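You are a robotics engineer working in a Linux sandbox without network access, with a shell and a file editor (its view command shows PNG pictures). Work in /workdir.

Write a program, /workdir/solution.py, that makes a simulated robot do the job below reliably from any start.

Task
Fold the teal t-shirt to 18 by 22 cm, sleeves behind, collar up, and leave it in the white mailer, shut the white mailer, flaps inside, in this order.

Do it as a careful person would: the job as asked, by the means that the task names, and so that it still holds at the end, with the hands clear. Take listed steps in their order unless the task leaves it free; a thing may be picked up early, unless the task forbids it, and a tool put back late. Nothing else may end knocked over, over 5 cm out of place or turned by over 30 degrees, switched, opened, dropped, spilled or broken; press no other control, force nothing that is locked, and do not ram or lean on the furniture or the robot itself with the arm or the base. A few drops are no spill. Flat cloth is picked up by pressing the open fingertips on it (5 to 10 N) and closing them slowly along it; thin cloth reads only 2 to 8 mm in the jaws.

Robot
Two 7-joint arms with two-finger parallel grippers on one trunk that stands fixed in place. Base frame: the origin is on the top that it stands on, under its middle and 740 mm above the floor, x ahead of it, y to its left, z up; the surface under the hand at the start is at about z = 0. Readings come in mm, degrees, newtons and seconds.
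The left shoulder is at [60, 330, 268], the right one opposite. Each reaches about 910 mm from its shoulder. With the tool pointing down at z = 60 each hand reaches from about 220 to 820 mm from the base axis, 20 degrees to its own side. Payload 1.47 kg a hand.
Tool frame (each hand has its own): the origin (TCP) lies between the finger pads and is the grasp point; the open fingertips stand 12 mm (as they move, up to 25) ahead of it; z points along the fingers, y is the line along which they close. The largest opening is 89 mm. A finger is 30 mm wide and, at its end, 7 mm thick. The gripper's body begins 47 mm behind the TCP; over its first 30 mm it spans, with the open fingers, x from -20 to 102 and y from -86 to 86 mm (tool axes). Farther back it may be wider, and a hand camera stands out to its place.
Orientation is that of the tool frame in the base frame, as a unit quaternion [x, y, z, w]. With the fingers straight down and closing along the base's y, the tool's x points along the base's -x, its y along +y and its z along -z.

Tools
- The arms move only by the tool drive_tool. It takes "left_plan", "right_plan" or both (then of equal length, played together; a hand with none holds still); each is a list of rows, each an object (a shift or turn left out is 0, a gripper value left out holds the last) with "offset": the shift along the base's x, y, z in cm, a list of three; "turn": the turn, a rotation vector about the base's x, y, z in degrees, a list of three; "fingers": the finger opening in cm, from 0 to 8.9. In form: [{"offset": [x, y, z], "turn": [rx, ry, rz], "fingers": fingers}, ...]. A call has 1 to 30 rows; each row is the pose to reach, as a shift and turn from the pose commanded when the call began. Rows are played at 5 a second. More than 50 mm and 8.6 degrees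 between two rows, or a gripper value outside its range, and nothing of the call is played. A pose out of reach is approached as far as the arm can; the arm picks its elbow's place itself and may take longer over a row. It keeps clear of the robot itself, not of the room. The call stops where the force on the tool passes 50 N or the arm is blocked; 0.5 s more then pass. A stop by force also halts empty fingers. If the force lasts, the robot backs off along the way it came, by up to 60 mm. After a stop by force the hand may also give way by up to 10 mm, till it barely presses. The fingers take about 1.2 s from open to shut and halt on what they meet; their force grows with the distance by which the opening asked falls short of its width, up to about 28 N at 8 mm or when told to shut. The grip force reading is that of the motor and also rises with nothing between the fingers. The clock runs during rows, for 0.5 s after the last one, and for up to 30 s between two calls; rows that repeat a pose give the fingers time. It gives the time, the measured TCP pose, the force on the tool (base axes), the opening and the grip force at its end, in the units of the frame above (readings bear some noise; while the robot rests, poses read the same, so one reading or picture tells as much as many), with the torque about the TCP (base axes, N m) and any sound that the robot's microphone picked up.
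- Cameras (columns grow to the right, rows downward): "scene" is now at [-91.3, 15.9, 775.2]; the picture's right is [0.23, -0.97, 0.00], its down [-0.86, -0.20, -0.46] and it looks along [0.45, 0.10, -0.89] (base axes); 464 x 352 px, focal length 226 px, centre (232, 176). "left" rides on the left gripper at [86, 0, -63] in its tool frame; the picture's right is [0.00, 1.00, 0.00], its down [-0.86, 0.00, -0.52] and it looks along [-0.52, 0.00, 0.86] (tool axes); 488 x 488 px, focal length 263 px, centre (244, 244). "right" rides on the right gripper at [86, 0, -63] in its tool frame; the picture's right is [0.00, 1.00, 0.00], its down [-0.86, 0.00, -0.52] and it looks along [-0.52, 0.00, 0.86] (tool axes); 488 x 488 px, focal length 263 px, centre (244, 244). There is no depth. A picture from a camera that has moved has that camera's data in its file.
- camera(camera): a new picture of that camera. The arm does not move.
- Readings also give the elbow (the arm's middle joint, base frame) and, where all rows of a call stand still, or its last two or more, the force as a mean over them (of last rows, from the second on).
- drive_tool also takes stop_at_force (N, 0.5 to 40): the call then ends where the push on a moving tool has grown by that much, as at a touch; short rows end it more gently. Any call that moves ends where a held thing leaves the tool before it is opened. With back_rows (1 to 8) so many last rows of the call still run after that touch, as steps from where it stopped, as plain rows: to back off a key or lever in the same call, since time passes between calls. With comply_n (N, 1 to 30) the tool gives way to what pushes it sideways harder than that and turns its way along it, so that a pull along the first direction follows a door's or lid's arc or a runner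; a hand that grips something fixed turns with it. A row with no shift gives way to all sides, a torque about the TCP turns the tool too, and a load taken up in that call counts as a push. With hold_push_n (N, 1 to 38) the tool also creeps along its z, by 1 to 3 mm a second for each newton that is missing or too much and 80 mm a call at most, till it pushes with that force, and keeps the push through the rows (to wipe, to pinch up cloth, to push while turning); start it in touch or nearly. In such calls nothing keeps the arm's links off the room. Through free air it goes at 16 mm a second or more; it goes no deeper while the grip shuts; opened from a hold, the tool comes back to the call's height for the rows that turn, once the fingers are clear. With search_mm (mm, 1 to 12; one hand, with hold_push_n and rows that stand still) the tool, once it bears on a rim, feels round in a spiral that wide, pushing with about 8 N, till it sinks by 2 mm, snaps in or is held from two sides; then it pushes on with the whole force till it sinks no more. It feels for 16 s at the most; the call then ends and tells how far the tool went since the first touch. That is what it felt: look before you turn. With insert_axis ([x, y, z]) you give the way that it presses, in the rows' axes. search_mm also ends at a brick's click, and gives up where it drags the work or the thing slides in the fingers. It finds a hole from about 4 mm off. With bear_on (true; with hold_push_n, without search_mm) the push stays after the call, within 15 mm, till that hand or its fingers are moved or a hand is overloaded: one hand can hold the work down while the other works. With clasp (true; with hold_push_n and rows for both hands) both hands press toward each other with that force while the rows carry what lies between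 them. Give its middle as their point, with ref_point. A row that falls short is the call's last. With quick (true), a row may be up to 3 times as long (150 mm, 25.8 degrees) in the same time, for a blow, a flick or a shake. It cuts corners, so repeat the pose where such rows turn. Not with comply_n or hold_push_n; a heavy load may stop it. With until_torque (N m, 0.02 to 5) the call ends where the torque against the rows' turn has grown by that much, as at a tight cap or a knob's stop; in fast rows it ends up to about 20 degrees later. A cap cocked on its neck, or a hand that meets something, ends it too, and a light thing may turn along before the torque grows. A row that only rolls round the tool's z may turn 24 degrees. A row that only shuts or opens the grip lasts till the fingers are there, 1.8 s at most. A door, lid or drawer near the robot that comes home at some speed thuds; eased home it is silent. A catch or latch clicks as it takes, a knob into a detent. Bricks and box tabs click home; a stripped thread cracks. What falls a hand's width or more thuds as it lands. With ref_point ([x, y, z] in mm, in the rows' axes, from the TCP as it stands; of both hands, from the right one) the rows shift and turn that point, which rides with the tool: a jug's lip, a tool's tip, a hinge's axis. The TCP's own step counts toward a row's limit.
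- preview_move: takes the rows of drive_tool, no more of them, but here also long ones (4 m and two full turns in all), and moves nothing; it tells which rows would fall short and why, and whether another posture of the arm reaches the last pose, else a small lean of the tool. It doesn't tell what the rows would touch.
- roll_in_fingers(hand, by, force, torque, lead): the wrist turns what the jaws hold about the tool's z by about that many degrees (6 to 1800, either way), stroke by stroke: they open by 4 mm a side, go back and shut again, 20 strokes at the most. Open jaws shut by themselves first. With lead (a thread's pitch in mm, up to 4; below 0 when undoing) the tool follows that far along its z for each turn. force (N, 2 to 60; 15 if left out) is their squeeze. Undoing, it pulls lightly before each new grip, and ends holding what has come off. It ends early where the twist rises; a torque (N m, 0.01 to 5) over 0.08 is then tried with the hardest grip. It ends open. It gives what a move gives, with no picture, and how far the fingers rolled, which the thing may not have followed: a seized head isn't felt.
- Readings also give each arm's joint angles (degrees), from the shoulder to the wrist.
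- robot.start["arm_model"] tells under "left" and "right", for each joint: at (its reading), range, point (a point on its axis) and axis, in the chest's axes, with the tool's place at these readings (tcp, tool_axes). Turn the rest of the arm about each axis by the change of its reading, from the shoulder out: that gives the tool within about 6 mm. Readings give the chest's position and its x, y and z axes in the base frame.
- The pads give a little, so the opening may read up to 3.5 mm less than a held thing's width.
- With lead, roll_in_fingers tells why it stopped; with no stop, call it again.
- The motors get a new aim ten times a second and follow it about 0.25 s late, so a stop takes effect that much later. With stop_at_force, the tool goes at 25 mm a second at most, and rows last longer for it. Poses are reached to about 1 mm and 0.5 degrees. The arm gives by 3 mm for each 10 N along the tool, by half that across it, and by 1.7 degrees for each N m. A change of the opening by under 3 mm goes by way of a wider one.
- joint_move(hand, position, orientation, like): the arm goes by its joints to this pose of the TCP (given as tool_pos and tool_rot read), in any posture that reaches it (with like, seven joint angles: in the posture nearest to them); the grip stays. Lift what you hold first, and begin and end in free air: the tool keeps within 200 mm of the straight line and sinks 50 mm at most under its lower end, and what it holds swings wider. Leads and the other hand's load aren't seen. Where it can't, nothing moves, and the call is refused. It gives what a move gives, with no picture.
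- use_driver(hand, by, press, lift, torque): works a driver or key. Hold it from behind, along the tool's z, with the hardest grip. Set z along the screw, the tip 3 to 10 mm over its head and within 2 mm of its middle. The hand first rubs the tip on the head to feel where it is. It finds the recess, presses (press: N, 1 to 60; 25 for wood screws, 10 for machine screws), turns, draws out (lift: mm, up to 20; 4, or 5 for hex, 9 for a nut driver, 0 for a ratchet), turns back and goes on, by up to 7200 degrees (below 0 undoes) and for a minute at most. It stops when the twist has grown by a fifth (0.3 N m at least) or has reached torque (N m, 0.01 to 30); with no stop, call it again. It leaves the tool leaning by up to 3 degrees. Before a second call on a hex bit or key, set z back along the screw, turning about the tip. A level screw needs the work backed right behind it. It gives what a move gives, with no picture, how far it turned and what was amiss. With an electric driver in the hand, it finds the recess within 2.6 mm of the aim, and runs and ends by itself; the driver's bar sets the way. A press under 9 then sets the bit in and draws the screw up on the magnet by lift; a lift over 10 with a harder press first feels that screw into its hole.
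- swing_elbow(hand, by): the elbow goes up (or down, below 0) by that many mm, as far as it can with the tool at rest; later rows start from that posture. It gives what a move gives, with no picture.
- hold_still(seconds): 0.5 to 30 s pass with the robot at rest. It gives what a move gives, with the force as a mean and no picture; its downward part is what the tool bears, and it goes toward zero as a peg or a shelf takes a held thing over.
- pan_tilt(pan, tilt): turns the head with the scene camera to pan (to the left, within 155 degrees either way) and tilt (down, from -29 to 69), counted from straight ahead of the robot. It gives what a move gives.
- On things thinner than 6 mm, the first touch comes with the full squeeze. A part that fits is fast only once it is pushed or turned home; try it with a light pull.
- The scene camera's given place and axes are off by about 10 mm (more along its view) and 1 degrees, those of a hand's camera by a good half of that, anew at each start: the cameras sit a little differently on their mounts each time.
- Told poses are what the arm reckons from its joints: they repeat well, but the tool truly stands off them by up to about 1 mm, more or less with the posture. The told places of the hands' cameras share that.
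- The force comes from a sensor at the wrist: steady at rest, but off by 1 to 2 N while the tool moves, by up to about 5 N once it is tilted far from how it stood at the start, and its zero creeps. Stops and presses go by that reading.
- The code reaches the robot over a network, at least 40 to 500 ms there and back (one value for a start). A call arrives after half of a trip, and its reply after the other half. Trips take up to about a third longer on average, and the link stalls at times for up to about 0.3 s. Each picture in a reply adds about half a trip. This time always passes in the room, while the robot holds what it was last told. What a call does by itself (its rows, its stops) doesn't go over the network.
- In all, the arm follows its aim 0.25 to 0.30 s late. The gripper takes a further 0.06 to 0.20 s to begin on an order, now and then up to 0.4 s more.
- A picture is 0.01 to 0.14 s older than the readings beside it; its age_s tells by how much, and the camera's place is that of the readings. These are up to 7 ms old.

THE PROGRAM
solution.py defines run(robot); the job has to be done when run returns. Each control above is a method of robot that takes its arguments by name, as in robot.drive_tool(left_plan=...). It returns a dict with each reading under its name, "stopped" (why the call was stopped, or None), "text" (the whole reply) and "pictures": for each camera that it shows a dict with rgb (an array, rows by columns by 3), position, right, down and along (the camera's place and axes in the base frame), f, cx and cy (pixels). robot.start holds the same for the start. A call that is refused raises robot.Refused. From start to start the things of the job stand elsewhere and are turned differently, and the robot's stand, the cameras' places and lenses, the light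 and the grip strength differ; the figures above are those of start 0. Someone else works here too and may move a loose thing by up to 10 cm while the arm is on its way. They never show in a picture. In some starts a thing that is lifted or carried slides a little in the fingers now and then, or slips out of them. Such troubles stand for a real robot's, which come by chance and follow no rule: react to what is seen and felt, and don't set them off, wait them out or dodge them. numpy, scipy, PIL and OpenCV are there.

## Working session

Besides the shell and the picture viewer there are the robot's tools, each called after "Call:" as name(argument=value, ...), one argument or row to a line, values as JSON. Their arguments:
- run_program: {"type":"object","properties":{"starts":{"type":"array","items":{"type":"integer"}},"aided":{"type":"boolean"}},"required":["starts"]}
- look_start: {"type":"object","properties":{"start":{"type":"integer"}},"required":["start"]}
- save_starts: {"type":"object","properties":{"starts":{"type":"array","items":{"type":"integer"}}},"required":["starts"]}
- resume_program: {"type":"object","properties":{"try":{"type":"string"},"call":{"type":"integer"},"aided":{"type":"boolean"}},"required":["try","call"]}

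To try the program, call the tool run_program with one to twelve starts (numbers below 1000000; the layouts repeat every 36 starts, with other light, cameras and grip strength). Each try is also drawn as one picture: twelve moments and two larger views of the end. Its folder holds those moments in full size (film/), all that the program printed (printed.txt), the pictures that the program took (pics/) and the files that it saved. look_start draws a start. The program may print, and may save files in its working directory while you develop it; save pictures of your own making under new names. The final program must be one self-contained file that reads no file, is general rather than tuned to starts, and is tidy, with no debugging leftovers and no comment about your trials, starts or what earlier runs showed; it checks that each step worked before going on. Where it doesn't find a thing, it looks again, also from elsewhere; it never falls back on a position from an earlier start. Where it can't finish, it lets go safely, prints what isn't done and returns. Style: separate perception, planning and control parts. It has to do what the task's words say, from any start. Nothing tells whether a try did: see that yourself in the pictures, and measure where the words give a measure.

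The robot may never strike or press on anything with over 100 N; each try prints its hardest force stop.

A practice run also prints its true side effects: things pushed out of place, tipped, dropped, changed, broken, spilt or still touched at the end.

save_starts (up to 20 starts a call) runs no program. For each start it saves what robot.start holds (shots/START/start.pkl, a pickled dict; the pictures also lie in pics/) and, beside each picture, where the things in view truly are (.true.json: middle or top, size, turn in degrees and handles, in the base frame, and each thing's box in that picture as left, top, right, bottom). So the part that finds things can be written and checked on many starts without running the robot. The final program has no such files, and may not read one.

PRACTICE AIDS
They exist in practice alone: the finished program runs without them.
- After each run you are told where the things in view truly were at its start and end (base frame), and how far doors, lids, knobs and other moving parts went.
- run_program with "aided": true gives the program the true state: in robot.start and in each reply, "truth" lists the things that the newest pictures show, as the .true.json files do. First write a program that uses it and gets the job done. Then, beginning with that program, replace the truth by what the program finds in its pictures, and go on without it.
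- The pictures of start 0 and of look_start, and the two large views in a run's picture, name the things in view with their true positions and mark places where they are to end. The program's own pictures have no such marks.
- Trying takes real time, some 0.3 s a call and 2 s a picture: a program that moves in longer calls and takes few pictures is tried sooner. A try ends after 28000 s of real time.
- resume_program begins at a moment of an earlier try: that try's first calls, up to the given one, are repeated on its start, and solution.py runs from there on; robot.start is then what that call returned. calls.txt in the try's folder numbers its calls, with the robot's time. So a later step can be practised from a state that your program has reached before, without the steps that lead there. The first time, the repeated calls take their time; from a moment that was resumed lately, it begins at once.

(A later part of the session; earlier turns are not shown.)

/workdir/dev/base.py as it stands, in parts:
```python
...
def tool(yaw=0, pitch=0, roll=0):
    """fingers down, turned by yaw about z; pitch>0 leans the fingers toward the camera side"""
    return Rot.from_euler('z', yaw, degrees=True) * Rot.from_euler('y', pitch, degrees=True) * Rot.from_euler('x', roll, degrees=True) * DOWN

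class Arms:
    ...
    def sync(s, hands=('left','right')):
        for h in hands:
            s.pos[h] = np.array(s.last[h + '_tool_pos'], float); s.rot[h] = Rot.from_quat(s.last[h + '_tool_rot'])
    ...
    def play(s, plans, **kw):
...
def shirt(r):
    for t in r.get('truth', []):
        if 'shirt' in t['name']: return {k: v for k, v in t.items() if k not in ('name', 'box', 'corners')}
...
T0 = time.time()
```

```bash
cd /workdir; python3 - <<'EOF'
for m in ['numpy','scipy','cv2','PIL','matplotlib']:
    try: print(m, __import__(m).__version__)
    except Exception as e: print(m,'no')
import pickle
for i in range(12): print(i, pickle.load(open(f'shots/{i}/start.pkl','rb'))['pictures']['scene']['f'], end='; ')
EOF
cat > dev/base2.py <<'EOF'

import sys, os
from scipy import ndimage as ndi
from PIL import Image
LOG = open('log.txt', 'w')
def log(*a):
    print(*a, file=LOG, flush=True)
def brief(r, tag=''):
    log(tag, 't=%.1f' % r['time_s'], (r['stopped'] or '')[:90], *['| %s %s F%s o%.1f g%.1f' % (h[0], r[h + '_tool_pos'], r[h + '_force'], r[h + '_opening'], r[h + '_finger_force']) for h in ('left', 'right')], 'real %.0f' % (time.time() - T0))
    for l in r['text'].split('\n'):
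        if 'reach' in l or 'leant' in l: log('   !!', l[:200])
    return r
SH = {'left': np.array([60, 330, 268.]), 'right': np.array([60, -330, 268.])}
def auto(h, p, yaw, lim=590):
    d = np.array(p[:2], float) - SH[h][:2]; r = np.linalg.norm(d); d /= r
    for lean in range(0, 91, 5):
        a = np.radians(lean)
        w = np.array([r - 247 * np.sin(a) - 76 * np.cos(a), p[2] - 268 + 247 * np.cos(a) - 76 * np.sin(a)])
        if np.linalg.norm(w) < lim: break
    return Rot.from_rotvec(np.array([d[1], -d[0], 0]) * a) * tool(yaw)
def path(A, step=45, astep=8, **kw):
    """left/right: lists of (pos, rot, fingers[, rows]) of equal length"""
    tg = {h: kw.pop(h) for h in ('left', 'right') if h in kw}
    cur = {h: (A.pos[h], A.rot[h]) for h in tg}; plans = {h: [] for h in tg}
    for i in range(len(next(iter(tg.values())))):
        n = 1; T = {}
        for h in tg:
            t = list(tg[h][i]) + [None] * 4
            p = cur[h][0] if t[0] is None else np.array(t[0], float); r = cur[h][1] if t[1] is None else t[1]
            rv = (r * cur[h][1].inv()).as_rotvec(); T[h] = (p, r, rv, t[2])
            n = max(n, t[3] or 1, int(np.ceil(np.linalg.norm(p - cur[h][0]) / step)), int(np.ceil(np.degrees(np.linalg.norm(rv)) / astep)))
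        for h, (p, r, rv, f) in T.items():
            plans[h] += [(cur[h][0] + (p - cur[h][0]) * k / n, Rot.from_rotvec(rv * k / n) * cur[h][1], f) for k in range(1, n + 1)]
            cur[h] = (p, r)
    return A.play(plans, **kw)
def project(pic, P):
    d = np.asarray(P, float) - np.array(pic['position'])
    z = d @ np.array(pic['along'])
    return np.stack([pic['cx'] + pic['f'] * (d @ np.array(pic['right'])) / z, pic['cy'] + pic['f'] * (d @ np.array(pic['down'])) / z], -1)
X0, Y0, NX, NY = 0, -450, 560, 700
def ortho(pic, z=0):
    x, y = np.meshgrid(np.arange(NX) + X0, np.arange(NY) + Y0, indexing='ij')
    uv = project(pic, np.stack([x, y, np.full(x.shape, z)], -1)).astype(np.float32) - 0.5
    return cv2.remap(pic['rgb'], uv[..., 0], uv[..., 1], cv2.INTER_CUBIC)
def teal(rgb):
    f = cv2.GaussianBlur(rgb.astype(np.float32), (0, 0), 1) + 3
    R, G, B = f[..., 0], f[..., 1], f[..., 2]
    return ((G - R) / (G + R) > 0.17) & (B / G > 0.7) & (B / G < 1.3)
def largest(m):
    l, n = ndi.label(m)
    return ndi.binary_fill_holes(l == 1 + np.argmax(ndi.sum(m, l, range(1, n + 1)))) if n else m
NP = [0]
def snap(A, cam, tag='', z=3):
    r = A.r.camera(camera=cam); pic = r['pictures'][cam]
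    NP[0] += 1
    log('PIC', NP[0], cam, tag, shirt(r))
    pickle.dump({'pic': pic, 'truth': r.get('truth'), 'read': {k: v for k, v in r.items() if k not in ('pictures', 'truth')}}, open('p%02d_%s_%s.pkl' % (NP[0], cam, tag), 'wb'))
    A.truth = r.get('truth')
    return pic
def home(A):
    A.last = A.r.joint_move(hand='right', position=[400, -250, 380], orientation=list(tool(180).as_quat()), like=[13, -20, 0, 110, 0, 90, 13])
    A.last = A.r.joint_move(hand='left', position=[420, 250, 450], orientation=list(tool(180).as_quat()), like=[12, -15, 0, 95, 0, 100, 12])
    A.sync()
def pinch(A, spots, o=44, z=22.5):
    """spots: hand -> (x, y, yaw)"""
    brief(path(A, **{h: [([x, y, 110], tool(w), o), ([x, y, 50], None, o, 2), ([x, y, z + 5], None, o, 2), ([x, y, z], None, o, 2)] for h, (x, y, w) in spots.items()}), 'down')
    return brief(A.play({h: [(A.pos[h], A.rot[h], f) for f in (30, 16, 0, 0)] for h in spots}), 'shut')
EOF
cat > dev/e4.py <<'EOF'
def tip(pic, d):
    m = largest(teal(ortho(pic, 4)))
    P = np.argwhere(m) + [X0, Y0]
    s = P @ d; e = P[np.argmax(s)]
    c = P[np.linalg.norm(P - e, axis=1) < 45].mean(0)
    u = (e - c) / np.linalg.norm(e - c)
    log('tip', e, u)
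    return e - 20 * u, np.degrees(np.arctan2(u[1], u[0]))
def cloth(robot, P):
    A = Arms(robot); home(A)
    robot.pan_tilt(pan=-8, tilt=52)
    brief(path(A, right=[([P[0], P[1], 130], tool(P[2]), 44)]))
    pinch(A, {'right': P}, z=P[3] if len(P) > 3 else 25) if 0 else pinch(A, {'right': P[:3]}, z=P[3])
    top = [340, 40, 560]
    brief(path(A, right=[([P[0] + 30, P[1], 250], None), (top, auto('right', top, -180))], left=[(None,), ([420, 350, 450],)]), 'lift')
    pic = snap(A, 'scene', 'hang1')
    s = shirt({'truth': A.truth}); low = min(c[2] for c in s['own_corners']); L = 560 - low
    a = [340, 40, L + 5]; b = [340, -200, max(L - 230, 90)]
    brief(path(A, step=35, right=[(a, auto('right', a, -180)), (b, tool(-180))], left=[(None,), ([400, 200, 400], tool(-150))]), 'trail')
    brief(path(A, left=[([360, 80, 200], tool(-90), 44)]))
    pic = snap(A, 'left', 'trail1')
    p, ang = tip(pic, np.array([0, 1.]))
    yaw = np.clip(ang - 180, -150, -60)
    pinch(A, {'left': (p[0], p[1], yaw)})
    top = [340, -170, 590]
    brief(path(A, right=[(None, None, 60, 3), ([380, -380, 300], tool(-200)), ([400, -450, 350], tool(-230))], left=[(None,), ([340, 20, 250], tool(-120)), (top, auto('left', top, -120))]), 'lift2')
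    pic = snap(A, 'scene', 'hang2')
    s = shirt({'truth': A.truth}); low = min(c[2] for c in s['own_corners']); L = 590 - low
    a = [340, -170, L + 5]; b = [340, 90, max(L - 250, 90)]
    brief(path(A, step=35, left=[(a, auto('left', a, -120)), (b, tool(-90))], right=[(None,), (None, tool(-270))]), 'trail')
    brief(path(A, right=[([360, -210, 200], tool(-270), 44)]))
    pic = snap(A, 'right', 'trail2')
    p, ang = tip(pic, np.array([0, -1.]))
    yaw = np.clip(ang - 180, -310, -220)
    pinch(A, {'right': (p[0], p[1], yaw)})
    brief(path(A, left=[([300, 110, 400], tool(-90))], right=[([300, -230, 400], tool(-270))]), 'both')
    r = brief(path(A, left=[([300, 210, 400],)], right=[([300, -330, 400],)], stop_at_force=3), 'stretch')
    snap(A, 'scene', 'stretch')
    yl, yr = A.pos['left'][1], A.pos['right'][1]; D = yl - yr - 8
    yl, yr = 120, 120 - D
    brief(path(A, step=35, left=[([200, yl, 400],), ([200, yl, 330],), ([470, yl, 70],), ([480, yl, 35],), (None, None, 50, 4), ([480, yl, 150],)], right=[([200, yr, 400],), ([200, yr, 330],), ([470, yr, 70],), ([480, yr, 35],), (None, None, 50, 4), ([480, yr, 150],)]), 'lay')
    brief(path(A, left=[([420, 300, 450], tool(-150))], right=[([400, -110, 400], tool(-180, -25), 89)]))
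    snap(A, 'right', 'top'); snap(A, 'scene', 'top')
def parts(A):
    T = {t['name'].replace('white mailer', '').strip(): t for t in A.truth}
    log('   ', {k: T[k]['now'] for k in ('lid', 'tuck flap', 'left lid wing', 'right lid wing') if k in T}, (T['']['centre'], T['']['yaw']) if '' in T else None)
def mailer(robot):
    A = Arms(robot); home(A)
    # look back at the shelf
    brief(path(A, right=[([400, -100, 500], tool(-180, 30))])); snap(A, 'right', 'shelf')
    brief(path(A, right=[([400, -100, 300], tool(-180, 40))])); snap(A, 'right', 'shelf')
    brief(path(A, right=[([380, 60, 300], tool(-180, 0), 0)], left=[([480, 380, 420], tool(-180, 0))])); snap(A, 'left', 'box'); parts(A)
    snap(A, 'right', 'box')
    brief(path(A, left=[([420, 380, 430], tool(-180, 0))])); snap(A, 'left', 'box'); parts(A)
    robot.pan_tilt(pan=35, tilt=60); snap(A, 'scene', 'box')
    # push the near wing round its hinge with the right hand's shut fingers, which point along +y
    R = Rot.from_euler('x', 70, degrees=True) * tool(-180)
    brief(path(A, right=[([300, 100, 240], R), ([180, 140, 215], R), ([180, 190, 215], R)]))
    for ang in (30, 60, 90, 110):
        a = np.radians(ang)
        tipp = np.array([206, 248, 205]) + 36 * np.array([np.sin(a), -np.cos(a), 0]) + np.array([-15 * np.cos(a), -4, 0]) * (ang < 90)
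        brief(path(A, step=10, right=[(tipp - R.apply([0, 0, 24]), R)]), 'wing %d' % ang)
        snap(A, 'left', 'wing'); parts(A)
    brief(path(A, step=20, right=[([260, 150, 230], R)])); snap(A, 'left', 'wing'); parts(A)
    robot.hold_still(seconds=10); snap(A, 'left', 'wing'); parts(A)
def run(robot):
    f = robot.start['pictures']['scene']['f']
    if abs(f - 178.8) < .1: cloth(robot, (268, -88, -180, 26))
    elif abs(f - 200.3) < .1: cloth(robot, (185, -150, -240, 26))
    elif abs(f - 230.5) < .1: cloth(robot, (215, -20, -180, 50))
    else: mailer(robot)
EOF
cat dev/base.py dev/base2.py dev/e4.py > solution.py; python3 -m py_compile solution.py
```

```text
numpy 2.3.5
scipy 1.16.1
cv2 4.12.0
PIL 12.3.0
matplotlib no
0 226.2; 1 194.1; 2 238.8; 3 217.0; 4 186.9; 5 191.2; 6 178.8; 7 196.9; 8 200.3; 9 176.9; 10 230.5; 11 203.9; 
```

Call:
run_program(
  starts=[6,8,10,11],
  aided=true,
)

```text
start 6: the program ran to its end; ended at 68 s after 27 calls; force stops 0; side effects: return tee is still touched; picture: runs/007_start6/film.png
truly, at the start (base frame, mm): white mailer inside top [316.0, 380.0, 3.0], turned 90.0 degrees; teal t-shirt middle [178.0, -54.0, 26.0], its own corners (two of the hem, then the upper outer ends) [[160.0, -46.0, 1.0], [194.0, -105.0, 1.0], [216.0, -141.0, 5.0], [112.0, 19.0, 1.0]], the middle of its top edge [178.0, -169.0, 1.0], 24% lying open; white mailer middle [320.0, 380.0, 2.0], turned 90.0 degrees; white mailer tuck flap middle [206.0, 380.0, 310.0], turned to 0.0 degrees (shut 90.0, open 0.0); white mailer lid middle [206.0, 380.0, 172.0], turned to -0.0 degrees (shut 90.0, open 0.0); white mailer right wall top middle [320.0, 520.0, 60.0], turned to 89.6 degrees (shut 90.0, open 0.0); white mailer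 front wall middle [434.0, 380.0, 30.0], turned to 90.0 degrees (shut 90.0, open 0.0); white mailer right inner wall middle [320.0, 516.0, 31.0], turned to 89.7 degrees (shut 90.0, open 0.0); white mailer right outer wall middle [320.0, 523.0, 31.0], turned to 89.5 degrees (shut 90.0, open 0.0); white mailer left lid wing middle [206.0, 226.0, 180.0], turned to -0.0 degrees (shut 90.0, open 0.0); white mailer left wall top middle [320.0, 240.0, 60.0], turned to 89.6 degrees (shut 90.0, open 0.0); white mailer back wall middle [206.0, 380.0, 31.0], turned to 90.0 degrees (shut 90.0, open 0.0); white mailer left inner wall middle [320.0, 244.0, 31.0], turned to 89.7 degrees (shut 90.0, open 0.0); white mailer left outer wall middle [320.0, 236.0, 31.0], turned to 89.5 degrees (shut 90.0, open 0.0); pencil tin middle [345.0, 710.0, 8.0], turned 86.0 degrees; cable box middle [265.0, 710.0, 9.0], turned 90.0 degrees
truly, at the end (base frame, mm): teal t-shirt middle [399.0, 273.0, 215.0], its own corners (two of the hem, then the upper outer ends) [[476.0, 258.0, 124.0], [353.0, 180.0, 2.0], [376.0, 249.0, 70.0], [435.0, 307.0, 383.0]], the middle of its top edge [408.0, 356.0, 269.0], 14% lying open; white mailer middle [320.0, 380.0, 2.0], turned 90.0 degrees; white mailer tuck flap middle [206.0, 380.0, 310.0], turned to 0.0 degrees (shut 90.0, open 0.0); white mailer left lid wing middle [206.0, 226.0, 180.0], turned to -0.0 degrees (shut 90.0, open 0.0); white mailer lid middle [206.0, 380.0, 172.0], turned to -0.0 degrees (shut 90.0, open 0.0); white mailer left wall top middle [320.0, 240.0, 60.0], turned to 89.6 degrees (shut 90.0, open 0.0); white mailer right lid wing middle [206.0, 534.0, 180.0], turned to -0.0 degrees (shut 90.0, open 0.0); white mailer front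 wall middle [434.0, 380.0, 30.0], turned to 90.0 degrees (shut 90.0, open 0.0); white mailer left outer wall middle [320.0, 236.0, 31.0], turned to 89.5 degrees (shut 90.0, open 0.0)
truly, parts that move: white mailer tuck flap turns from 90 (shut) to 0 (open) degrees: 0 at the start, 0 to 0 on the way, 0 at the end; white mailer lid turns from 90 (shut) to 0 (open) degrees: -0 at the start, -0 to -0 on the way, -0 at the end; white mailer right wall top turns from 90 (shut) to 0 (open) degrees: 89.6 at the start, 89.6 to 89.6 on the way, 89.6 at the end; white mailer front wall turns from 90 (shut) to 0 (open) degrees: 90 at the start, 90 to 90 on the way, 90 at the end; white mailer right inner wall turns from 90 (shut) to 0 (open) degrees: 89.7 at the start, 89.7 to 89.7 on the way, 89.7 at the end; white mailer right outer wall turns from 90 (shut) to 0 (open) degrees: 89.5 at the start, 89.5 to 89.5 on the way, 89.5 at the end; white mailer left lid wing turns from 90 (shut) to 0 (open) degrees: -0 at the start, -0 to -0 on the way, -0 at the end; white mailer left wall top turns from 90 (shut) to 0 (open) degrees: 89.6 at the start, 89.6 to 89.6 on the way, 89.6 at the end

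start 8: the program ran to its end; ended at 74 s after 27 calls; force stops 0; side effects: return tee is still touched; picture: runs/007_start8/film.png
truly, at the start (base frame, mm): white mailer inside top [316.0, 380.0, 3.0], turned 90.0 degrees; teal t-shirt middle [178.0, -54.0, 26.0], its own corners (two of the hem, then the upper outer ends) [[160.0, -46.0, 1.0], [194.0, -105.0, 1.0], [216.0, -141.0, 5.0], [112.0, 19.0, 1.0]], the middle of its top edge [178.0, -169.0, 1.0], 24% lying open; white mailer middle [320.0, 380.0, 2.0], turned 90.0 degrees; white mailer tuck flap middle [206.0, 380.0, 310.0], turned to 0.0 degrees (shut 90.0, open 0.0); white mailer right wall top middle [320.0, 520.0, 60.0], turned to 89.6 degrees (shut 90.0, open 0.0); white mailer lid middle [206.0, 380.0, 172.0], turned to -0.0 degrees (shut 90.0, open 0.0); white mailer front wall middle [434.0, 380.0, 30.0], turned to 90.0 degrees (shut 90.0, open 0.0); white mailer right inner wall middle [320.0, 516.0, 31.0], turned to 89.7 degrees (shut 90.0, open 0.0); white mailer right outer wall middle [320.0, 524.0, 31.0], turned to 89.5 degrees (shut 90.0, open 0.0); white mailer left wall top middle [320.0, 240.0, 60.0], turned to 89.6 degrees (shut 90.0, open 0.0); white mailer left front ear middle [381.0, 240.0, 29.0], turned to 89.8 degrees (shut 90.0, open 0.0); white mailer left lid wing middle [206.0, 226.0, 180.0], turned to -0.0 degrees (shut 90.0, open 0.0); white mailer left outer wall middle [320.0, 236.0, 31.0], turned to 89.5 degrees (shut 90.0, open 0.0); white mailer left inner wall middle [320.0, 244.0, 31.0], turned to 89.7 degrees (shut 90.0, open 0.0); white mailer back wall middle [206.0, 380.0, 31.0], turned to 90.0 degrees (shut 90.0, open 0.0); pencil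 tin middle [345.0, 710.0, 8.0], turned 86.0 degrees
truly, at the end (base frame, mm): teal t-shirt middle [397.0, 278.0, 215.0], its own corners (two of the hem, then the upper outer ends) [[423.0, 323.0, 358.0], [460.0, 301.0, 234.0], [389.0, 222.0, 28.0], [446.0, 333.0, 110.0]], the middle of its top edge [372.0, 234.0, 66.0], 12% lying open; white mailer middle [320.0, 380.0, 2.0], turned 90.0 degrees; white mailer tuck flap middle [206.0, 380.0, 310.0], turned to 0.0 degrees (shut 90.0, open 0.0); white mailer left lid wing middle [206.0, 226.0, 180.0], turned to 0.0 degrees (shut 90.0, open 0.0); white mailer lid middle [206.0, 380.0, 172.0], turned to -0.0 degrees (shut 90.0, open 0.0); white mailer left wall top middle [320.0, 240.0, 60.0], turned to 89.6 degrees (shut 90.0, open 0.0); white mailer right lid wing middle [206.0, 534.0, 180.0], turned to -0.0 degrees (shut 90.0, open 0.0); white mailer front wall middle [434.0, 380.0, 30.0], turned to 90.0 degrees (shut 90.0, open 0.0); white mailer left outer wall middle [320.0, 236.0, 31.0], turned to 89.5 degrees (shut 90.0, open 0.0)
truly, parts that move: white mailer tuck flap turns from 90 (shut) to 0 (open) degrees: 0 at the start, 0 to 0 on the way, 0 at the end; white mailer right wall top turns from 90 (shut) to 0 (open) degrees: 89.6 at the start, 89.6 to 89.6 on the way, 89.6 at the end; white mailer lid turns from 90 (shut) to 0 (open) degrees: -0 at the start, -0 to -0 on the way, -0 at the end; white mailer front wall turns from 90 (shut) to 0 (open) degrees: 90 at the start, 90 to 90 on the way, 90 at the end; white mailer right inner wall turns from 90 (shut) to 0 (open) degrees: 89.7 at the start, 89.7 to 89.7 on the way, 89.7 at the end; white mailer right outer wall turns from 90 (shut) to 0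 (open) degrees: 89.5 at the start, 89.5 to 89.5 on the way, 89.5 at the end; white mailer left wall top turns from 90 (shut) to 0 (open) degrees: 89.6 at the start, 89.6 to 89.6 on the way, 89.6 at the end; white mailer left front ear turns from 90 (shut) to 0 (open) degrees: 89.8 at the start, 89.8 to 89.8 on the way, 89.8 at the end

start 10: the program ran to its end; ended at 77 s after 27 calls; force stops 0; side effects: return tee is still touched; picture: runs/007_start10/film.png
truly, at the start (base frame, mm): white mailer inside top [316.0, 380.0, 3.0], turned 90.0 degrees; teal t-shirt middle [178.0, -54.0, 26.0], its own corners (two of the hem, then the upper outer ends) [[160.0, -46.0, 1.0], [194.0, -105.0, 1.0], [216.0, -141.0, 5.0], [112.0, 19.0, 1.0]], the middle of its top edge [178.0, -169.0, 1.0], 24% lying open; white mailer middle [320.0, 380.0, 2.0], turned 90.0 degrees; white mailer tuck flap middle [206.0, 380.0, 310.0], turned to 0.0 degrees (shut 90.0, open 0.0); white mailer right wall top middle [320.0, 520.0, 60.0], turned to 89.6 degrees (shut 90.0, open 0.0); white mailer lid middle [206.0, 380.0, 172.0], turned to -0.0 degrees (shut 90.0, open 0.0); white mailer left lid wing middle [206.0, 226.0, 180.0], turned to -0.0 degrees (shut 90.0, open 0.0); white mailer right inner wall middle [320.0, 516.0, 31.0], turned to 89.7 degrees (shut 90.0, open 0.0); white mailer right outer wall middle [320.0, 524.0, 31.0], turned to 89.5 degrees (shut 90.0, open 0.0); white mailer left wall top middle [320.0, 240.0, 60.0], turned to 89.6 degrees (shut 90.0, open 0.0); white mailer front wall middle [434.0, 380.0, 30.0], turned to 90.0 degrees (shut 90.0, open 0.0); white mailer left outer wall middle [320.0, 236.0, 31.0], turned to 89.5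 degrees (shut 90.0, open 0.0); white mailer left inner wall middle [320.0, 244.0, 31.0], turned to 89.7 degrees (shut 90.0, open 0.0); white mailer back wall middle [206.0, 380.0, 31.0], turned to 90.0 degrees (shut 90.0, open 0.0); pencil tin middle [345.0, 710.0, 8.0], turned 86.0 degrees; cable box middle [265.0, 710.0, 9.0], turned 90.0 degrees
truly, at the end (base frame, mm): teal t-shirt middle [393.0, 271.0, 245.0], its own corners (two of the hem, then the upper outer ends) [[435.0, 366.0, 184.0], [427.0, 308.0, 419.0], [429.0, 307.0, 419.0], [353.0, 200.0, 1.0]], the middle of its top edge [393.0, 332.0, 201.0], 12% lying open; white mailer middle [320.0, 380.0, 2.0], turned 90.0 degrees; white mailer tuck flap middle [206.0, 380.0, 310.0], turned to 0.0 degrees (shut 90.0, open 0.0); white mailer left lid wing middle [206.0, 226.0, 180.0], turned to -0.0 degrees (shut 90.0, open 0.0); white mailer lid middle [206.0, 380.0, 172.0], turned to -0.0 degrees (shut 90.0, open 0.0); white mailer left wall top middle [320.0, 240.0, 60.0], turned to 89.6 degrees (shut 90.0, open 0.0); white mailer right lid wing middle [206.0, 534.0, 180.0], turned to -0.0 degrees (shut 90.0, open 0.0); white mailer front wall middle [434.0, 380.0, 30.0], turned to 90.0 degrees (shut 90.0, open 0.0); white mailer left outer wall middle [320.0, 236.0, 31.0], turned to 89.5 degrees (shut 90.0, open 0.0)
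truly, parts that move: white mailer tuck flap turns from 90 (shut) to 0 (open) degrees: 0 at the start, 0 to 0 on the way, 0 at the end; white mailer right wall top turns from 90 (shut) to 0 (open) degrees: 89.6 at the start, 89.6 to 89.6 on the way, 89.6 at the end; white mailer lid turns from 90 (shut) to 0 (open) degrees: -0 at the start, -0 to -0 on the way, -0 at the end; white mailer left lid wing turns from 90 (shut) to 0 (open) degrees: -0 at the start, -0 to -0 on the way, -0 at the end; white mailer right inner wall turns from 90 (shut) to 0 (open) degrees: 89.7 at the start, 89.7 to 89.7 on the way, 89.7 at the end; white mailer right outer wall turns from 90 (shut) to 0 (open) degrees: 89.5 at the start, 89.5 to 89.5 on the way, 89.5 at the end; white mailer left wall top turns from 90 (shut) to 0 (open) degrees: 89.6 at the start, 89.6 to 89.6 on the way, 89.6 at the end; white mailer front wall turns from 90 (shut) to 0 (open) degrees: 90 at the start, 90 to 90 on the way, 90 at the end

start 11: the program ran to its end; ended at 41 s after 26 calls; force stops 0; side effects: none; picture: runs/007_start11/film.png
truly, at the start (base frame, mm): white mailer inside top [316.0, 380.0, 3.0], turned 90.0 degrees; teal t-shirt middle [178.0, -54.0, 26.0], its own corners (two of the hem, then the upper outer ends) [[160.0, -46.0, 1.0], [194.0, -105.0, 1.0], [216.0, -141.0, 5.0], [112.0, 19.0, 1.0]], the middle of its top edge [178.0, -169.0, 1.0], 24% lying open; white mailer middle [320.0, 380.0, 2.0], turned 90.0 degrees; white mailer tuck flap middle [206.0, 380.0, 310.0], turned to 0.0 degrees (shut 90.0, open 0.0); white mailer lid middle [206.0, 380.0, 172.0], turned to -0.0 degrees (shut 90.0, open 0.0); white mailer right lid wing middle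 [206.0, 534.0, 180.0], turned to -0.0 degrees (shut 90.0, open 0.0); white mailer right wall top middle [320.0, 520.0, 60.0], turned to 89.6 degrees (shut 90.0, open 0.0); white mailer left lid wing middle [206.0, 226.0, 180.0], turned to -0.0 degrees (shut 90.0, open 0.0); white mailer right inner wall middle [320.0, 516.0, 31.0], turned to 89.7 degrees (shut 90.0, open 0.0); white mailer right outer wall middle [320.0, 523.0, 31.0], turned to 89.5 degrees (shut 90.0, open 0.0); white mailer front wall middle [434.0, 380.0, 30.0], turned to 90.0 degrees (shut 90.0, open 0.0); white mailer left wall top middle [320.0, 240.0, 60.0], turned to 89.6 degrees (shut 90.0, open 0.0); white mailer back wall middle [206.0, 380.0, 31.0], turned to 90.0 degrees (shut 90.0, open 0.0); white mailer left outer wall middle [320.0, 236.0, 31.0], turned to 89.5 degrees (shut 90.0, open 0.0); white mailer left inner wall middle [320.0, 244.0, 31.0], turned to 89.7 degrees (shut 90.0, open 0.0); white mailer left back ear middle [259.0, 240.0, 29.0], turned to 89.8 degrees (shut 90.0, open 0.0)
truly, at the end (base frame, mm): white mailer inside top [347.0, 397.0, 3.0], turned 98.0 degrees; teal t-shirt middle [178.0, -54.0, 26.0], its own corners (two of the hem, then the upper outer ends) [[160.0, -46.0, 1.0], [194.0, -105.0, 1.0], [216.0, -141.0, 5.0], [112.0, 19.0, 1.0]], the middle of its top edge [178.0, -169.0, 1.0], 24% lying open; white mailer middle [351.0, 398.0, 2.0], turned 98.0 degrees; white mailer left lid wing middle [264.0, 229.0, 180.0], turned to 0.5 degrees (shut 90.0, open 0.0); white mailer tuck flap middle [245.0, 382.0, 310.0], turned to 0.0 degrees (shut 90.0, open 0.0); white mailer left wall top middle [371.0, 259.0, 60.0], turned to 89.6 degrees (shut 90.0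, open 0.0); white mailer lid middle [241.0, 382.0, 172.0], turned to 1.5 degrees (shut 90.0, open 0.0); white mailer left outer wall middle [372.0, 256.0, 31.0], turned to 89.5 degrees (shut 90.0, open 0.0); white mailer left inner wall middle [371.0, 263.0, 31.0], turned to 89.7 degrees (shut 90.0, open 0.0); white mailer back wall middle [238.0, 381.0, 31.0], turned to 90.0 degrees (shut 90.0, open 0.0); white mailer right lid wing middle [219.0, 534.0, 180.0], turned to 0.0 degrees (shut 90.0, open 0.0); white mailer front wall middle [464.0, 414.0, 30.0], turned to 90.0 degrees (shut 90.0, open 0.0); white mailer right wall top middle [331.0, 536.0, 60.0], turned to 89.6 degrees (shut 90.0, open 0.0); white mailer right back ear middle [270.0, 527.0, 29.0], turned to 89.8 degrees (shut 90.0, open 0.0); white mailer right front ear middle [391.0, 545.0, 29.0], turned to 89.8 degrees (shut 90.0, open 0.0); white mailer right inner wall middle [331.0, 533.0, 31.0], turned to 89.7 degrees (shut 90.0, open 0.0)
truly, parts that move: white mailer tuck flap turns from 90 (shut) to 0 (open) degrees: 0 at the start, 0 to 0 on the way, 0 at the end; white mailer lid turns from 90 (shut) to 0 (open) degrees: -0 at the start, -0 to 2.7 on the way, 1.5 at the end; white mailer right lid wing turns from 90 (shut) to 0 (open) degrees: -0 at the start, -0 to -0 on the way, 0 at the end; white mailer right wall top turns from 90 (shut) to 0 (open) degrees: 89.6 at the start, 89.6 to 89.6 on the way, 89.6 at the end; white mailer left lid wing turns from 90 (shut) to 0 (open) degrees: -0 at the start, -0 to 0.5 on the way, 0.5 at the end; white mailer right inner wall turns from 90 (shut) to 0 (open) degrees: 89.7 at the start, 89.7 to 89.7 on the way, 89.7 at the end; white mailer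 right outer wall turns from 90 (shut) to 0 (open) degrees: 89.5 at the start, 89.5 to 89.5 on the way, 89.5 at the end; white mailer front wall turns from 90 (shut) to 0 (open) degrees: 90 at the start, 90 to 90 on the way, 90 at the end
```

```bash
cd /workdir; cat runs/007_start6/log.txt | sed 's/\.0//g' | cut -c1-250; cat > dev/pm.py <<'EOF'
"""montage of the pickled pictures: pm.py out cols scale files..."""
import sys, pickle
from PIL import Image, ImageDraw
out=sys.argv[1]; cols=int(sys.argv[2]); sc=float(sys.argv[3]); fs=sys.argv[4:]
ims=[Image.fromarray(pickle.load(open(f,'rb'))['pic']['rgb']) for f in fs]
w=int(max(i.width for i in ims)*sc); h=int(max(i.height for i in ims)*sc)
W=Image.new('RGB',(w*cols,h*((len(ims)+cols-1)//cols)))
for k,(i,f) in enumerate(zip(ims,fs)):
    i=i.resize((int(i.width*sc),int(i.height*sc)),Image.LANCZOS)
    ImageDraw.Draw(i).text((3,3),'/'.join(f.split('/')[-2:])[:-4],fill=(255,0,0))
    W.paste(i,((k%cols)*w,(k//cols)*h))
W.save(out)
EOF
python3 dev/pm.py pics/m.png 5 0.8 runs/007_start{6,8,10}/p0[1-5]*.pkl
```

```text
 t=11.3  | l [419.5, 249.5, 449.6] F[0, 0, 0.3] o88.8 g0.1 | r [267.5, -88.4, 129.6] F[-0.3, 0, 0] o43.6 g0.2 real 11
down t=13.4  | l [419.5, 249.5, 449.5] F[0, 0.1, 0.4] o88.8 g0 | r [268.4, -86.6, 27.3] F[-1.4, -0.1, 6] o43.9 g1 real 23
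shut t=17  | l [419.5, 249.5, 449.5] F[0.1, -0.1, 0.4] o88.8 g0.1 | r [269.5, -85.8, 28.9] F[0.9, 0.6, 7.6] o4.3 g27.6 real 98
lift t=20.5  | l [420.1, 350.3, 450.7] F[-0.2, 0.1, 0.1] o88.8 g0.1 | r [340.1, 40.5, 559.5] F[0.1, 0, -0.5] o4.3 g27.6 real 190
PIC 1 scene hang1 {'centre': [333, 59, 316], 'top_z': 554, 'own_corners': [[306, 12, 372], [314, 11, 480], [260, 65, 198], [414, 78, 130]], 'lies_open': 0.15, 'neck': [287, 64, 156]}
trail t=24.4  | l [400.8, 200.6, 400.3] F[0.1, 0, 0.2] o88.8 g0 | r [340.2, -200, 199.6] F[-0.1, 0.1, -0.2] o4.3 g27.8 real 223
 t=26.8  | l [360.2, 80.7, 200.8] F[0.1, -0.2, 0.3] o43.9 g0 | r [340.1, -199.7, 199.5] F[0, 0, 0.1] o4.3 g27.6 real 244
PIC 2 left trail1 {'centre': [309, -73, 46], 'top_z': 195, 'own_corners': [[312, -218, 4], [324, -228, 129], [246, -14, 1], [380, 72, 1]], 'lies_open': 0.3, 'neck': [258, 32, 2]}
tip [315 105] [-06566902  0.99784146]
down t=29.7  | l [317.4, 84.3, 26.5] F[-2.3, 1, 12.1] o45.2 g2 | r [340.1, -199.7, 199.5] F[0.1, 0.1, -0.3] o4.3 g27.7 real 281
shut t=33.4  | l [319.2, 82.2, 28] F[-1.7, -0.7, 14.4] o3.6 g27.5 | r [340.1, -199.7, 199.5] F[0.2, 0, -0.2] o4.3 g27.7 real 335
lift2 t=39  | l [340.2, -169, 591] F[-0.7, 0.7, 0.6] o3.3 g28.2 | r [399.7, -450.3, 349.6] F[-0.1, 0, -0.3] o59.7 g0 real 413
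PIC 3 scene hang2 {'centre': [335, -210, 378], 'top_z': 591, 'own_corners': [[369, -160, 294], [292, -260, 155], [345, -197, 198], [351, -196, 529]], 'lies_open': 0.13, 'neck': [336, -139, 421]}
trail t=43.2  | l [340.1, 91.2, 185.2] F[-0.3, -0.1, 0.1] o3.3 g27.7 | r [400.1, -450.1, 349.2] F[-0.2, 0.1, 0.1] o59.7 g0 real 468
 t=45.6  | l [340.1, 90.9, 185.3] F[-0.2, -0.2, -0.1] o3.3 g28.1 | r [360.2, -210.1, 198.7] F[-0.1, 0, 0] o43.6 g0 real 485
PIC 4 right trail2 {'centre': [339, -51, 44], 'top_z': 177, 'own_corners': [[375, -73, 2], [282, -244, 2], [340, -184, 1], [350, 82, 112]], 'lies_open': 0.34, 'neck': [324, 34, 16]}
tip [ 285 -251] [-0.36941681 -0.92926381]
down t=48.5  | l [340.2, 90.9, 185.2] F[-0.6, -0.3, 0] o3.3 g27.5 | r [293.6, -232, 25.2] F[-2.2, -1.2, 10.2] o44.6 g1.8 real 508
shut t=55.8  | l [340.2, 90.9, 185.2] F[-0.5, 0.1, 0] o3.3 g28.3 | r [294.7, -231.2, 26.7] F[-0.2, -1.2, 10.6] o4.3 g3.4 real 586
both t=58.4  | l [300.5, 110.9, 400.9] F[-0.3, 0.1, -0.2] o3.3 g28.5 | r [300.2, -230.2, 399.5] F[0, -0.2, -0.4] o2.6 g27.8 real 627
stretch t=62.3 stopped in row 3 (right hand): the force on the tool changed by as much as was asked; the  | l [300.1, 179.2, 400.4] F[-0.3, -2.4, -0.2] o3.3 g28 | r [300, -299, 399.3] F[-0.1, 2.2, -0.2] o2.6 g27.7 real 676
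PIC 5 scene stretch {'centre': [301, -38, 303], 'top_z': 393, 'own_corners': [[341, -103, 212], [302, -315, 374], [257, -129, 126], [315, 163, 329]], 'lies_open': 0.2, 'neck': [281, 104, 230]}
lay t=64.2 stopped in row 5 (right hand): the arm was blocked (upper arm on something outside); the c | l [229.1, 137.4, 400.6] F[-0.7, -2.2, 0.2] o3.3 g28 | r [231.6, -335.5, 398.8] F[-0.1, 2.1, -0.1] o2.6 g28 real 700
   !! the right upper arm leant on something, up to 32 N
 t=67.3  | l [420.9, 301.1, 449.6] F[-0.5, 0.2, -0.5] o3.3 g27.6 | r [400.3, -109.9, 400] F[-0.3, 0, -0.1] o88.8 g0 real 743
   !! the right upper arm leant on something, up to 30 N
PIC 6 right top {'centre': [398, 273, 215], 'top_z': 441, 'own_corners': [[469, 256, 123], [353, 180, 2], [376, 249, 69], [435, 307, 382]], 'lies_open': 0.14, 'neck': [407, 356, 269]}
PIC 7 scene top {'centre': [398, 272, 215], 'top_z': 441, 'own_corners': [[465, 252, 123], [353, 180, 2], [376, 249, 69], [435, 307, 382]], 'lies_open': 0.14, 'neck': [405, 354, 269]}
```

View /workdir/pics/m.png

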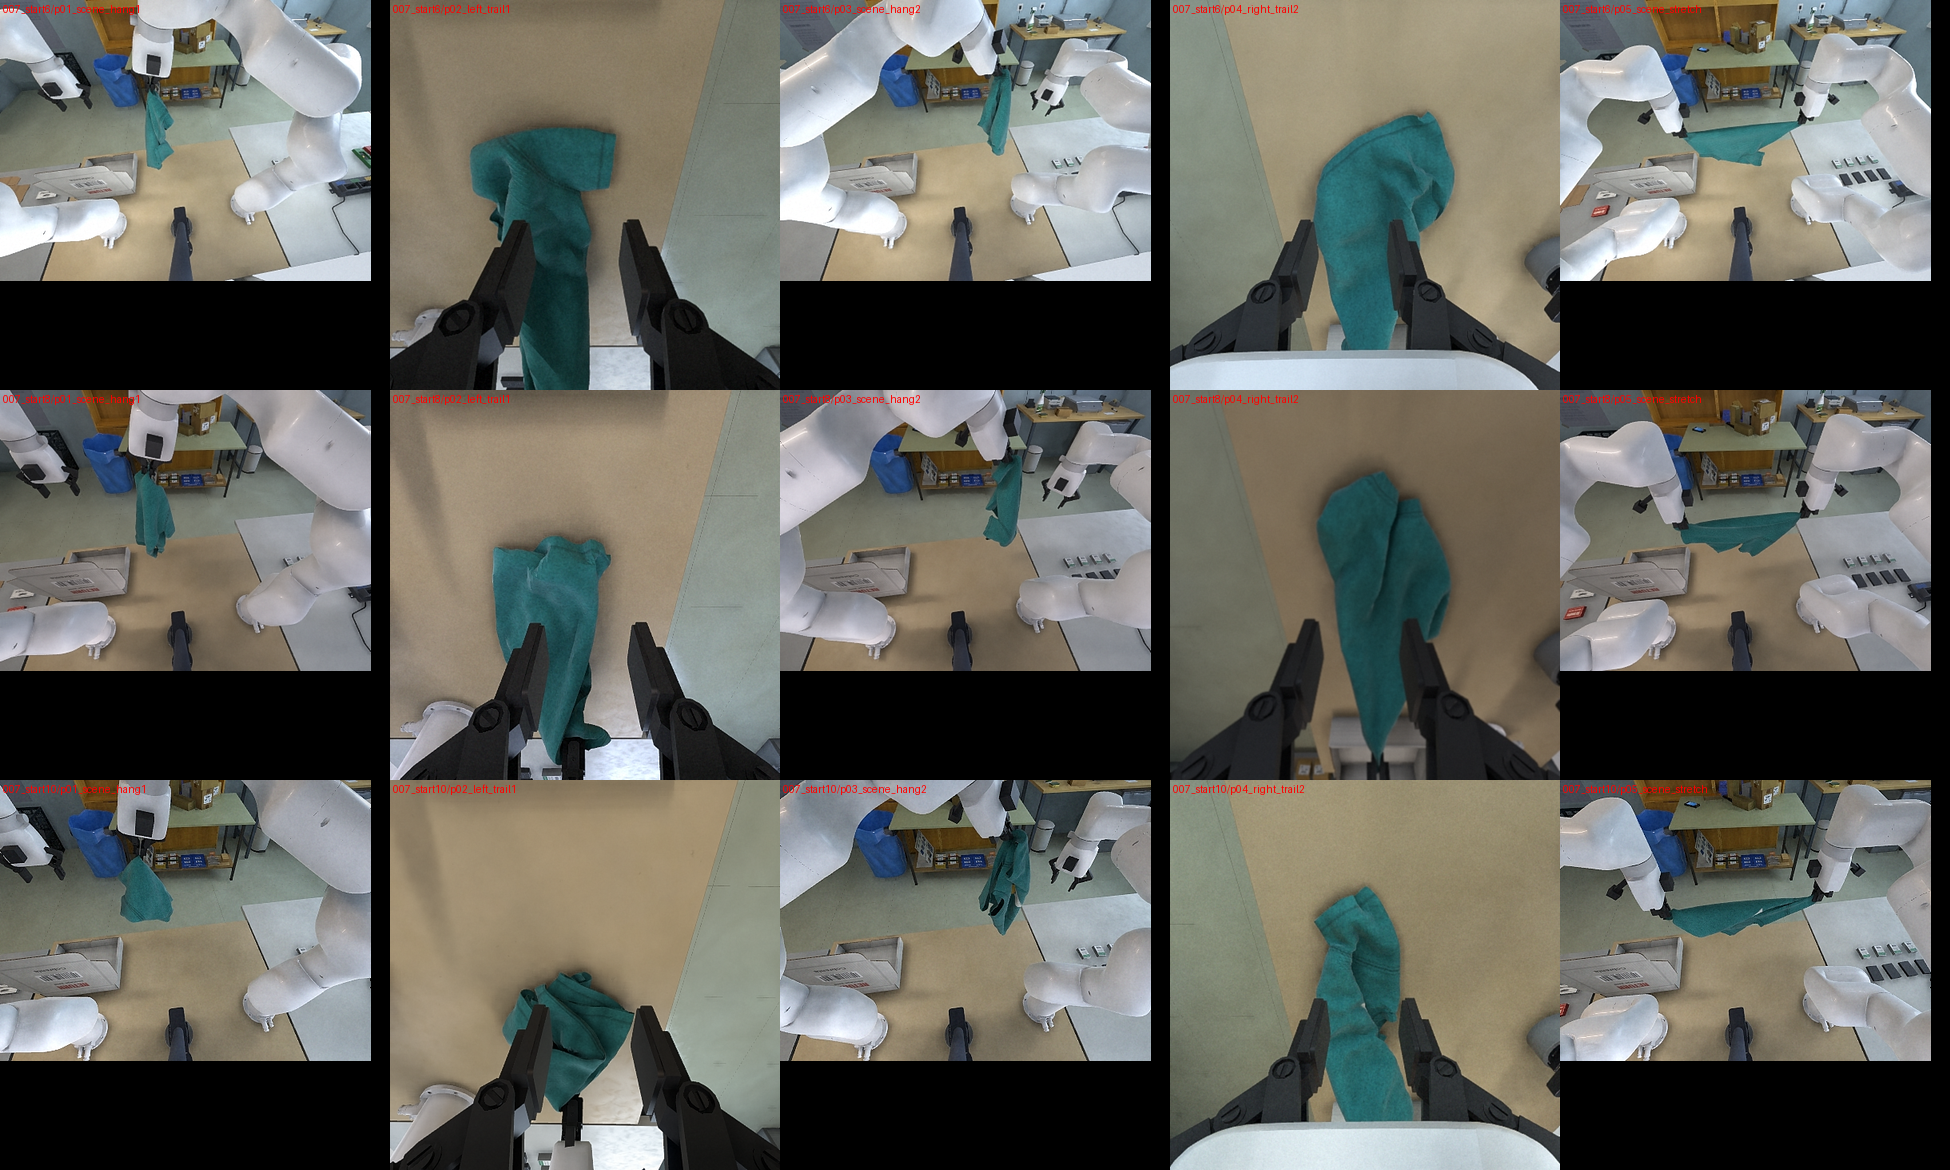

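```bash
cd /workdir; for s in 8 10; do grep "PIC [1-5]\|stretch\|tip\|shut\|!!" runs/007_start$s/log.txt | sed 's/\.0\b//g; s/.centre.*own_corners//' | cut -c1-230; done; grep -v PIC runs/007_start11/log.txt | sed 's/\.0\b//g; s/| l .*| r/r/' | cut -c1-200; python3 dev/pm.py pics/m.png 4 1 runs/007_start11/p0[1-8]*.pkl
```

```text
   !! the right upper arm leant on something, up to 37 N
shut t=21.6  | l [420, 250.1, 450.2] F[-0.2, -0.2, 0] o88.7 g0 | r [185.7, -147.4, 30.2] F[0.2, -1, 11.1] o7.2 g12.5 real 232
PIC 1 scene hang1 {': [[266, 73, 202], [287, 44, 214], [333, 4, 399], [288, 16, 342]], 'lies_open': 0.11, 'neck': [366, 38, 525]}
PIC 2 left trail1 {': [[250, 56, 2], [273, 34, 2], [304, -172, 1], [289, -127, 16]], 'lies_open': 0.3, 'neck': [359, -214, 91]}
tip [317  82] [-0.14581626  0.98931169]
shut t=43.1  | l [323, 58.8, 29.6] F[-2.3, 0.7, 18.4] o6.5 g10.9 | r [339.5, -199.7, 128.4] F[-0.4, 0, -0.8] o6.5 g9.4 real 582
PIC 3 scene hang2 {': [[342, -165, 506], [383, -210, 392], [345, -173, 187], [306, -144, 268]], 'lies_open': 0.12, 'neck': [347, -256, 225]}
PIC 4 right trail2 {': [[350, 113, 66], [372, 24, 2], [343, -146, 1], [307, -64, 1]], 'lies_open': 0.33, 'neck': [333, -253, 2]}
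tip [ 339 -280] [-0.27501144 -0.96144095]
shut t=61.2  | l [339.6, 90, 153.1] F[-0.4, -0.4, 0.1] o4.3 g27.5 | r [347.5, -260.1, 27.4] F[0.6, -0.2, 8.6] o4.9 g27.8 real 833
stretch t=66.7 stopped in row 2 (right hand): the force on the tool changed by as much as was asked; the  | l [300, 150.9, 399.6] F[-0.3, -2.7, 0.1] o4.3 g28.3 | r [299.7, -270.8, 400.3] F[-0.2, 2.3, -0.5] o4.3 g28 real 907
PIC 5 scene stretch {': [[310, 162, 311], [302, 58, 196], [336, -207, 289], [280, -104, 167]], 'lies_open': 0.17, 'neck': [300, -261, 375]}
   !! the right upper arm leant on something, up to 24 N
shut t=18.3  | l [420.4, 249.8, 450] F[0.2, 0.1, 0.5] o88.8 g0.1 | r [215.4, -19.4, 50.2] F[0.1, -0.5, 0.4] o4 g27.7 real 160
PIC 1 scene hang1 {': [[326, 84, 317], [334, 60, 293], [356, 31, 270], [319, 108, 369]], 'lies_open': 0.15, 'neck': [337, -17, 348]}
PIC 2 left trail1 {': [[301, 2, 16], [329, 11, 6], [346, 9, 1], [289, -38, 19]], 'lies_open': 0.21, 'neck': [350, -121, 2]}
tip [354  13] [0.34095322 0.94008026]
shut t=36.4  | l [349, -8.2, 28.3] F[-0.8, -0.4, 12.6] o7.6 g26.8 | r [339.6, -199.5, 90.3] F[0, -0.1, 0] o4 g27.8 real 442
PIC 3 scene hang2 {': [[306, -121, 350], [354, -177, 562], [356, -177, 563], [327, -227, 141]], 'lies_open': 0.11, 'neck': [291, -166, 375]}
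PIC 4 right trail2 {': [[339, 30, 2], [337, 101, 168], [339, 101, 169], [350, -244, 1]], 'lies_open': 0.26, 'neck': [332, -8, 7]}
tip [ 357 -257] [-0.20483873 -0.97879574]
shut t=61  | l [339.2, 90.3, 198.7] F[0.1, 0, 0] o7.1 g24.8 | r [365.3, -236.1, 27.2] F[1.2, -1.2, 11.7] o6.1 g11 real 806
stretch t=67.9 stopped in row 3 (right hand): the force on the tool changed by as much as was asked; the  | l [299.8, 176.3, 400] F[-0.3, -2.4, 0.3] o7.1 g25.1 | r [300.6, -295.2, 399.4] F[0.4, 2.4, -0.5] o5.2 g28 real 909
PIC 5 scene stretch {': [[330, -21, 210], [298, 187, 370], [300, 187, 370], [300, -306, 378]], 'lies_open': 0.19, 'neck': [289, -63, 297]}
   !! the right upper arm leant on something, up to 31 N
 t=9  r [399.9, -99.8, 499.2] F[0, 0.3, -0.4] o88.7 g0.1 real 9
 t=11.1  r [399.5, -100, 299.7] F[0.4, 0.2, -0.2] o88.7 g0 real 11
 t=13.9  r [380.2, 59.5, 299.7] F[0.1, 0.1, 0] o0 g19.9 real 15
    {'lid': -0, 'tuck flap': 0, 'left lid wing': -0, 'right lid wing': -0} ([320, 380, 2], 90)
 t=16.3  r [380.1, 59.6, 299.7] F[0, 0.1, -0.1] o0 g20.8 real 20
    {'lid': -0, 'tuck flap': 0, 'left lid wing': -0, 'right lid wing': -0} ([320, 380, 2], 90)
 t=21.5  r [180.2, 191.2, 215.5] F[0.2, 0.1, 0.7] o0 g19.5 real 31
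wing 30 t=23  r [211.8, 189.9, 213.5] F[-0.1, 0.3, 0.9] o0 g20.2 real 36
    {'lid': 2.1, 'tuck flap': 0, 'left lid wing': 0.4, 'right lid wing': 0} ([328, 381, 2], 93)
wing 60 t=24.5  r [230.2, 203.5, 213.4] F[0.2, 0.3, 0.9] o0 g20.3 real 42
    {'lid': 2.5, 'tuck flap': -0, 'left lid wing': 0.5, 'right lid wing': 0} ([339, 385, 2], 96)
wing 90 t=26  r [242.4, 225.7, 212.9] F[0.1, 0.2, 0.6] o0 g20.3 real 46
    {'lid': 2.7, 'tuck flap': 0, 'left lid wing': 0.5, 'right lid wing': 0} ([347, 390, 2], 98)
wing 110 t=27.5  r [240, 237.9, 213.2] F[0.3, 0.1, 1.3] o0 g20 real 50
    {'lid': 2, 'tuck flap': 0, 'left lid wing': 0.5, 'right lid wing': 0} ([349, 399, 2], 97)
 t=29.4  r [259.8, 149.9, 229.8] F[0.1, 0.2, 0.7] o0 g20.2 real 55
    {'lid': 1.5, 'tuck flap': 0, 'left lid wing': 0.5, 'right lid wing': 0} ([351, 398, 2], 98)
    {'lid': 1.5, 'tuck flap': 0, 'left lid wing': 0.5, 'right lid wing': 0} ([351, 398, 2], 98)
```

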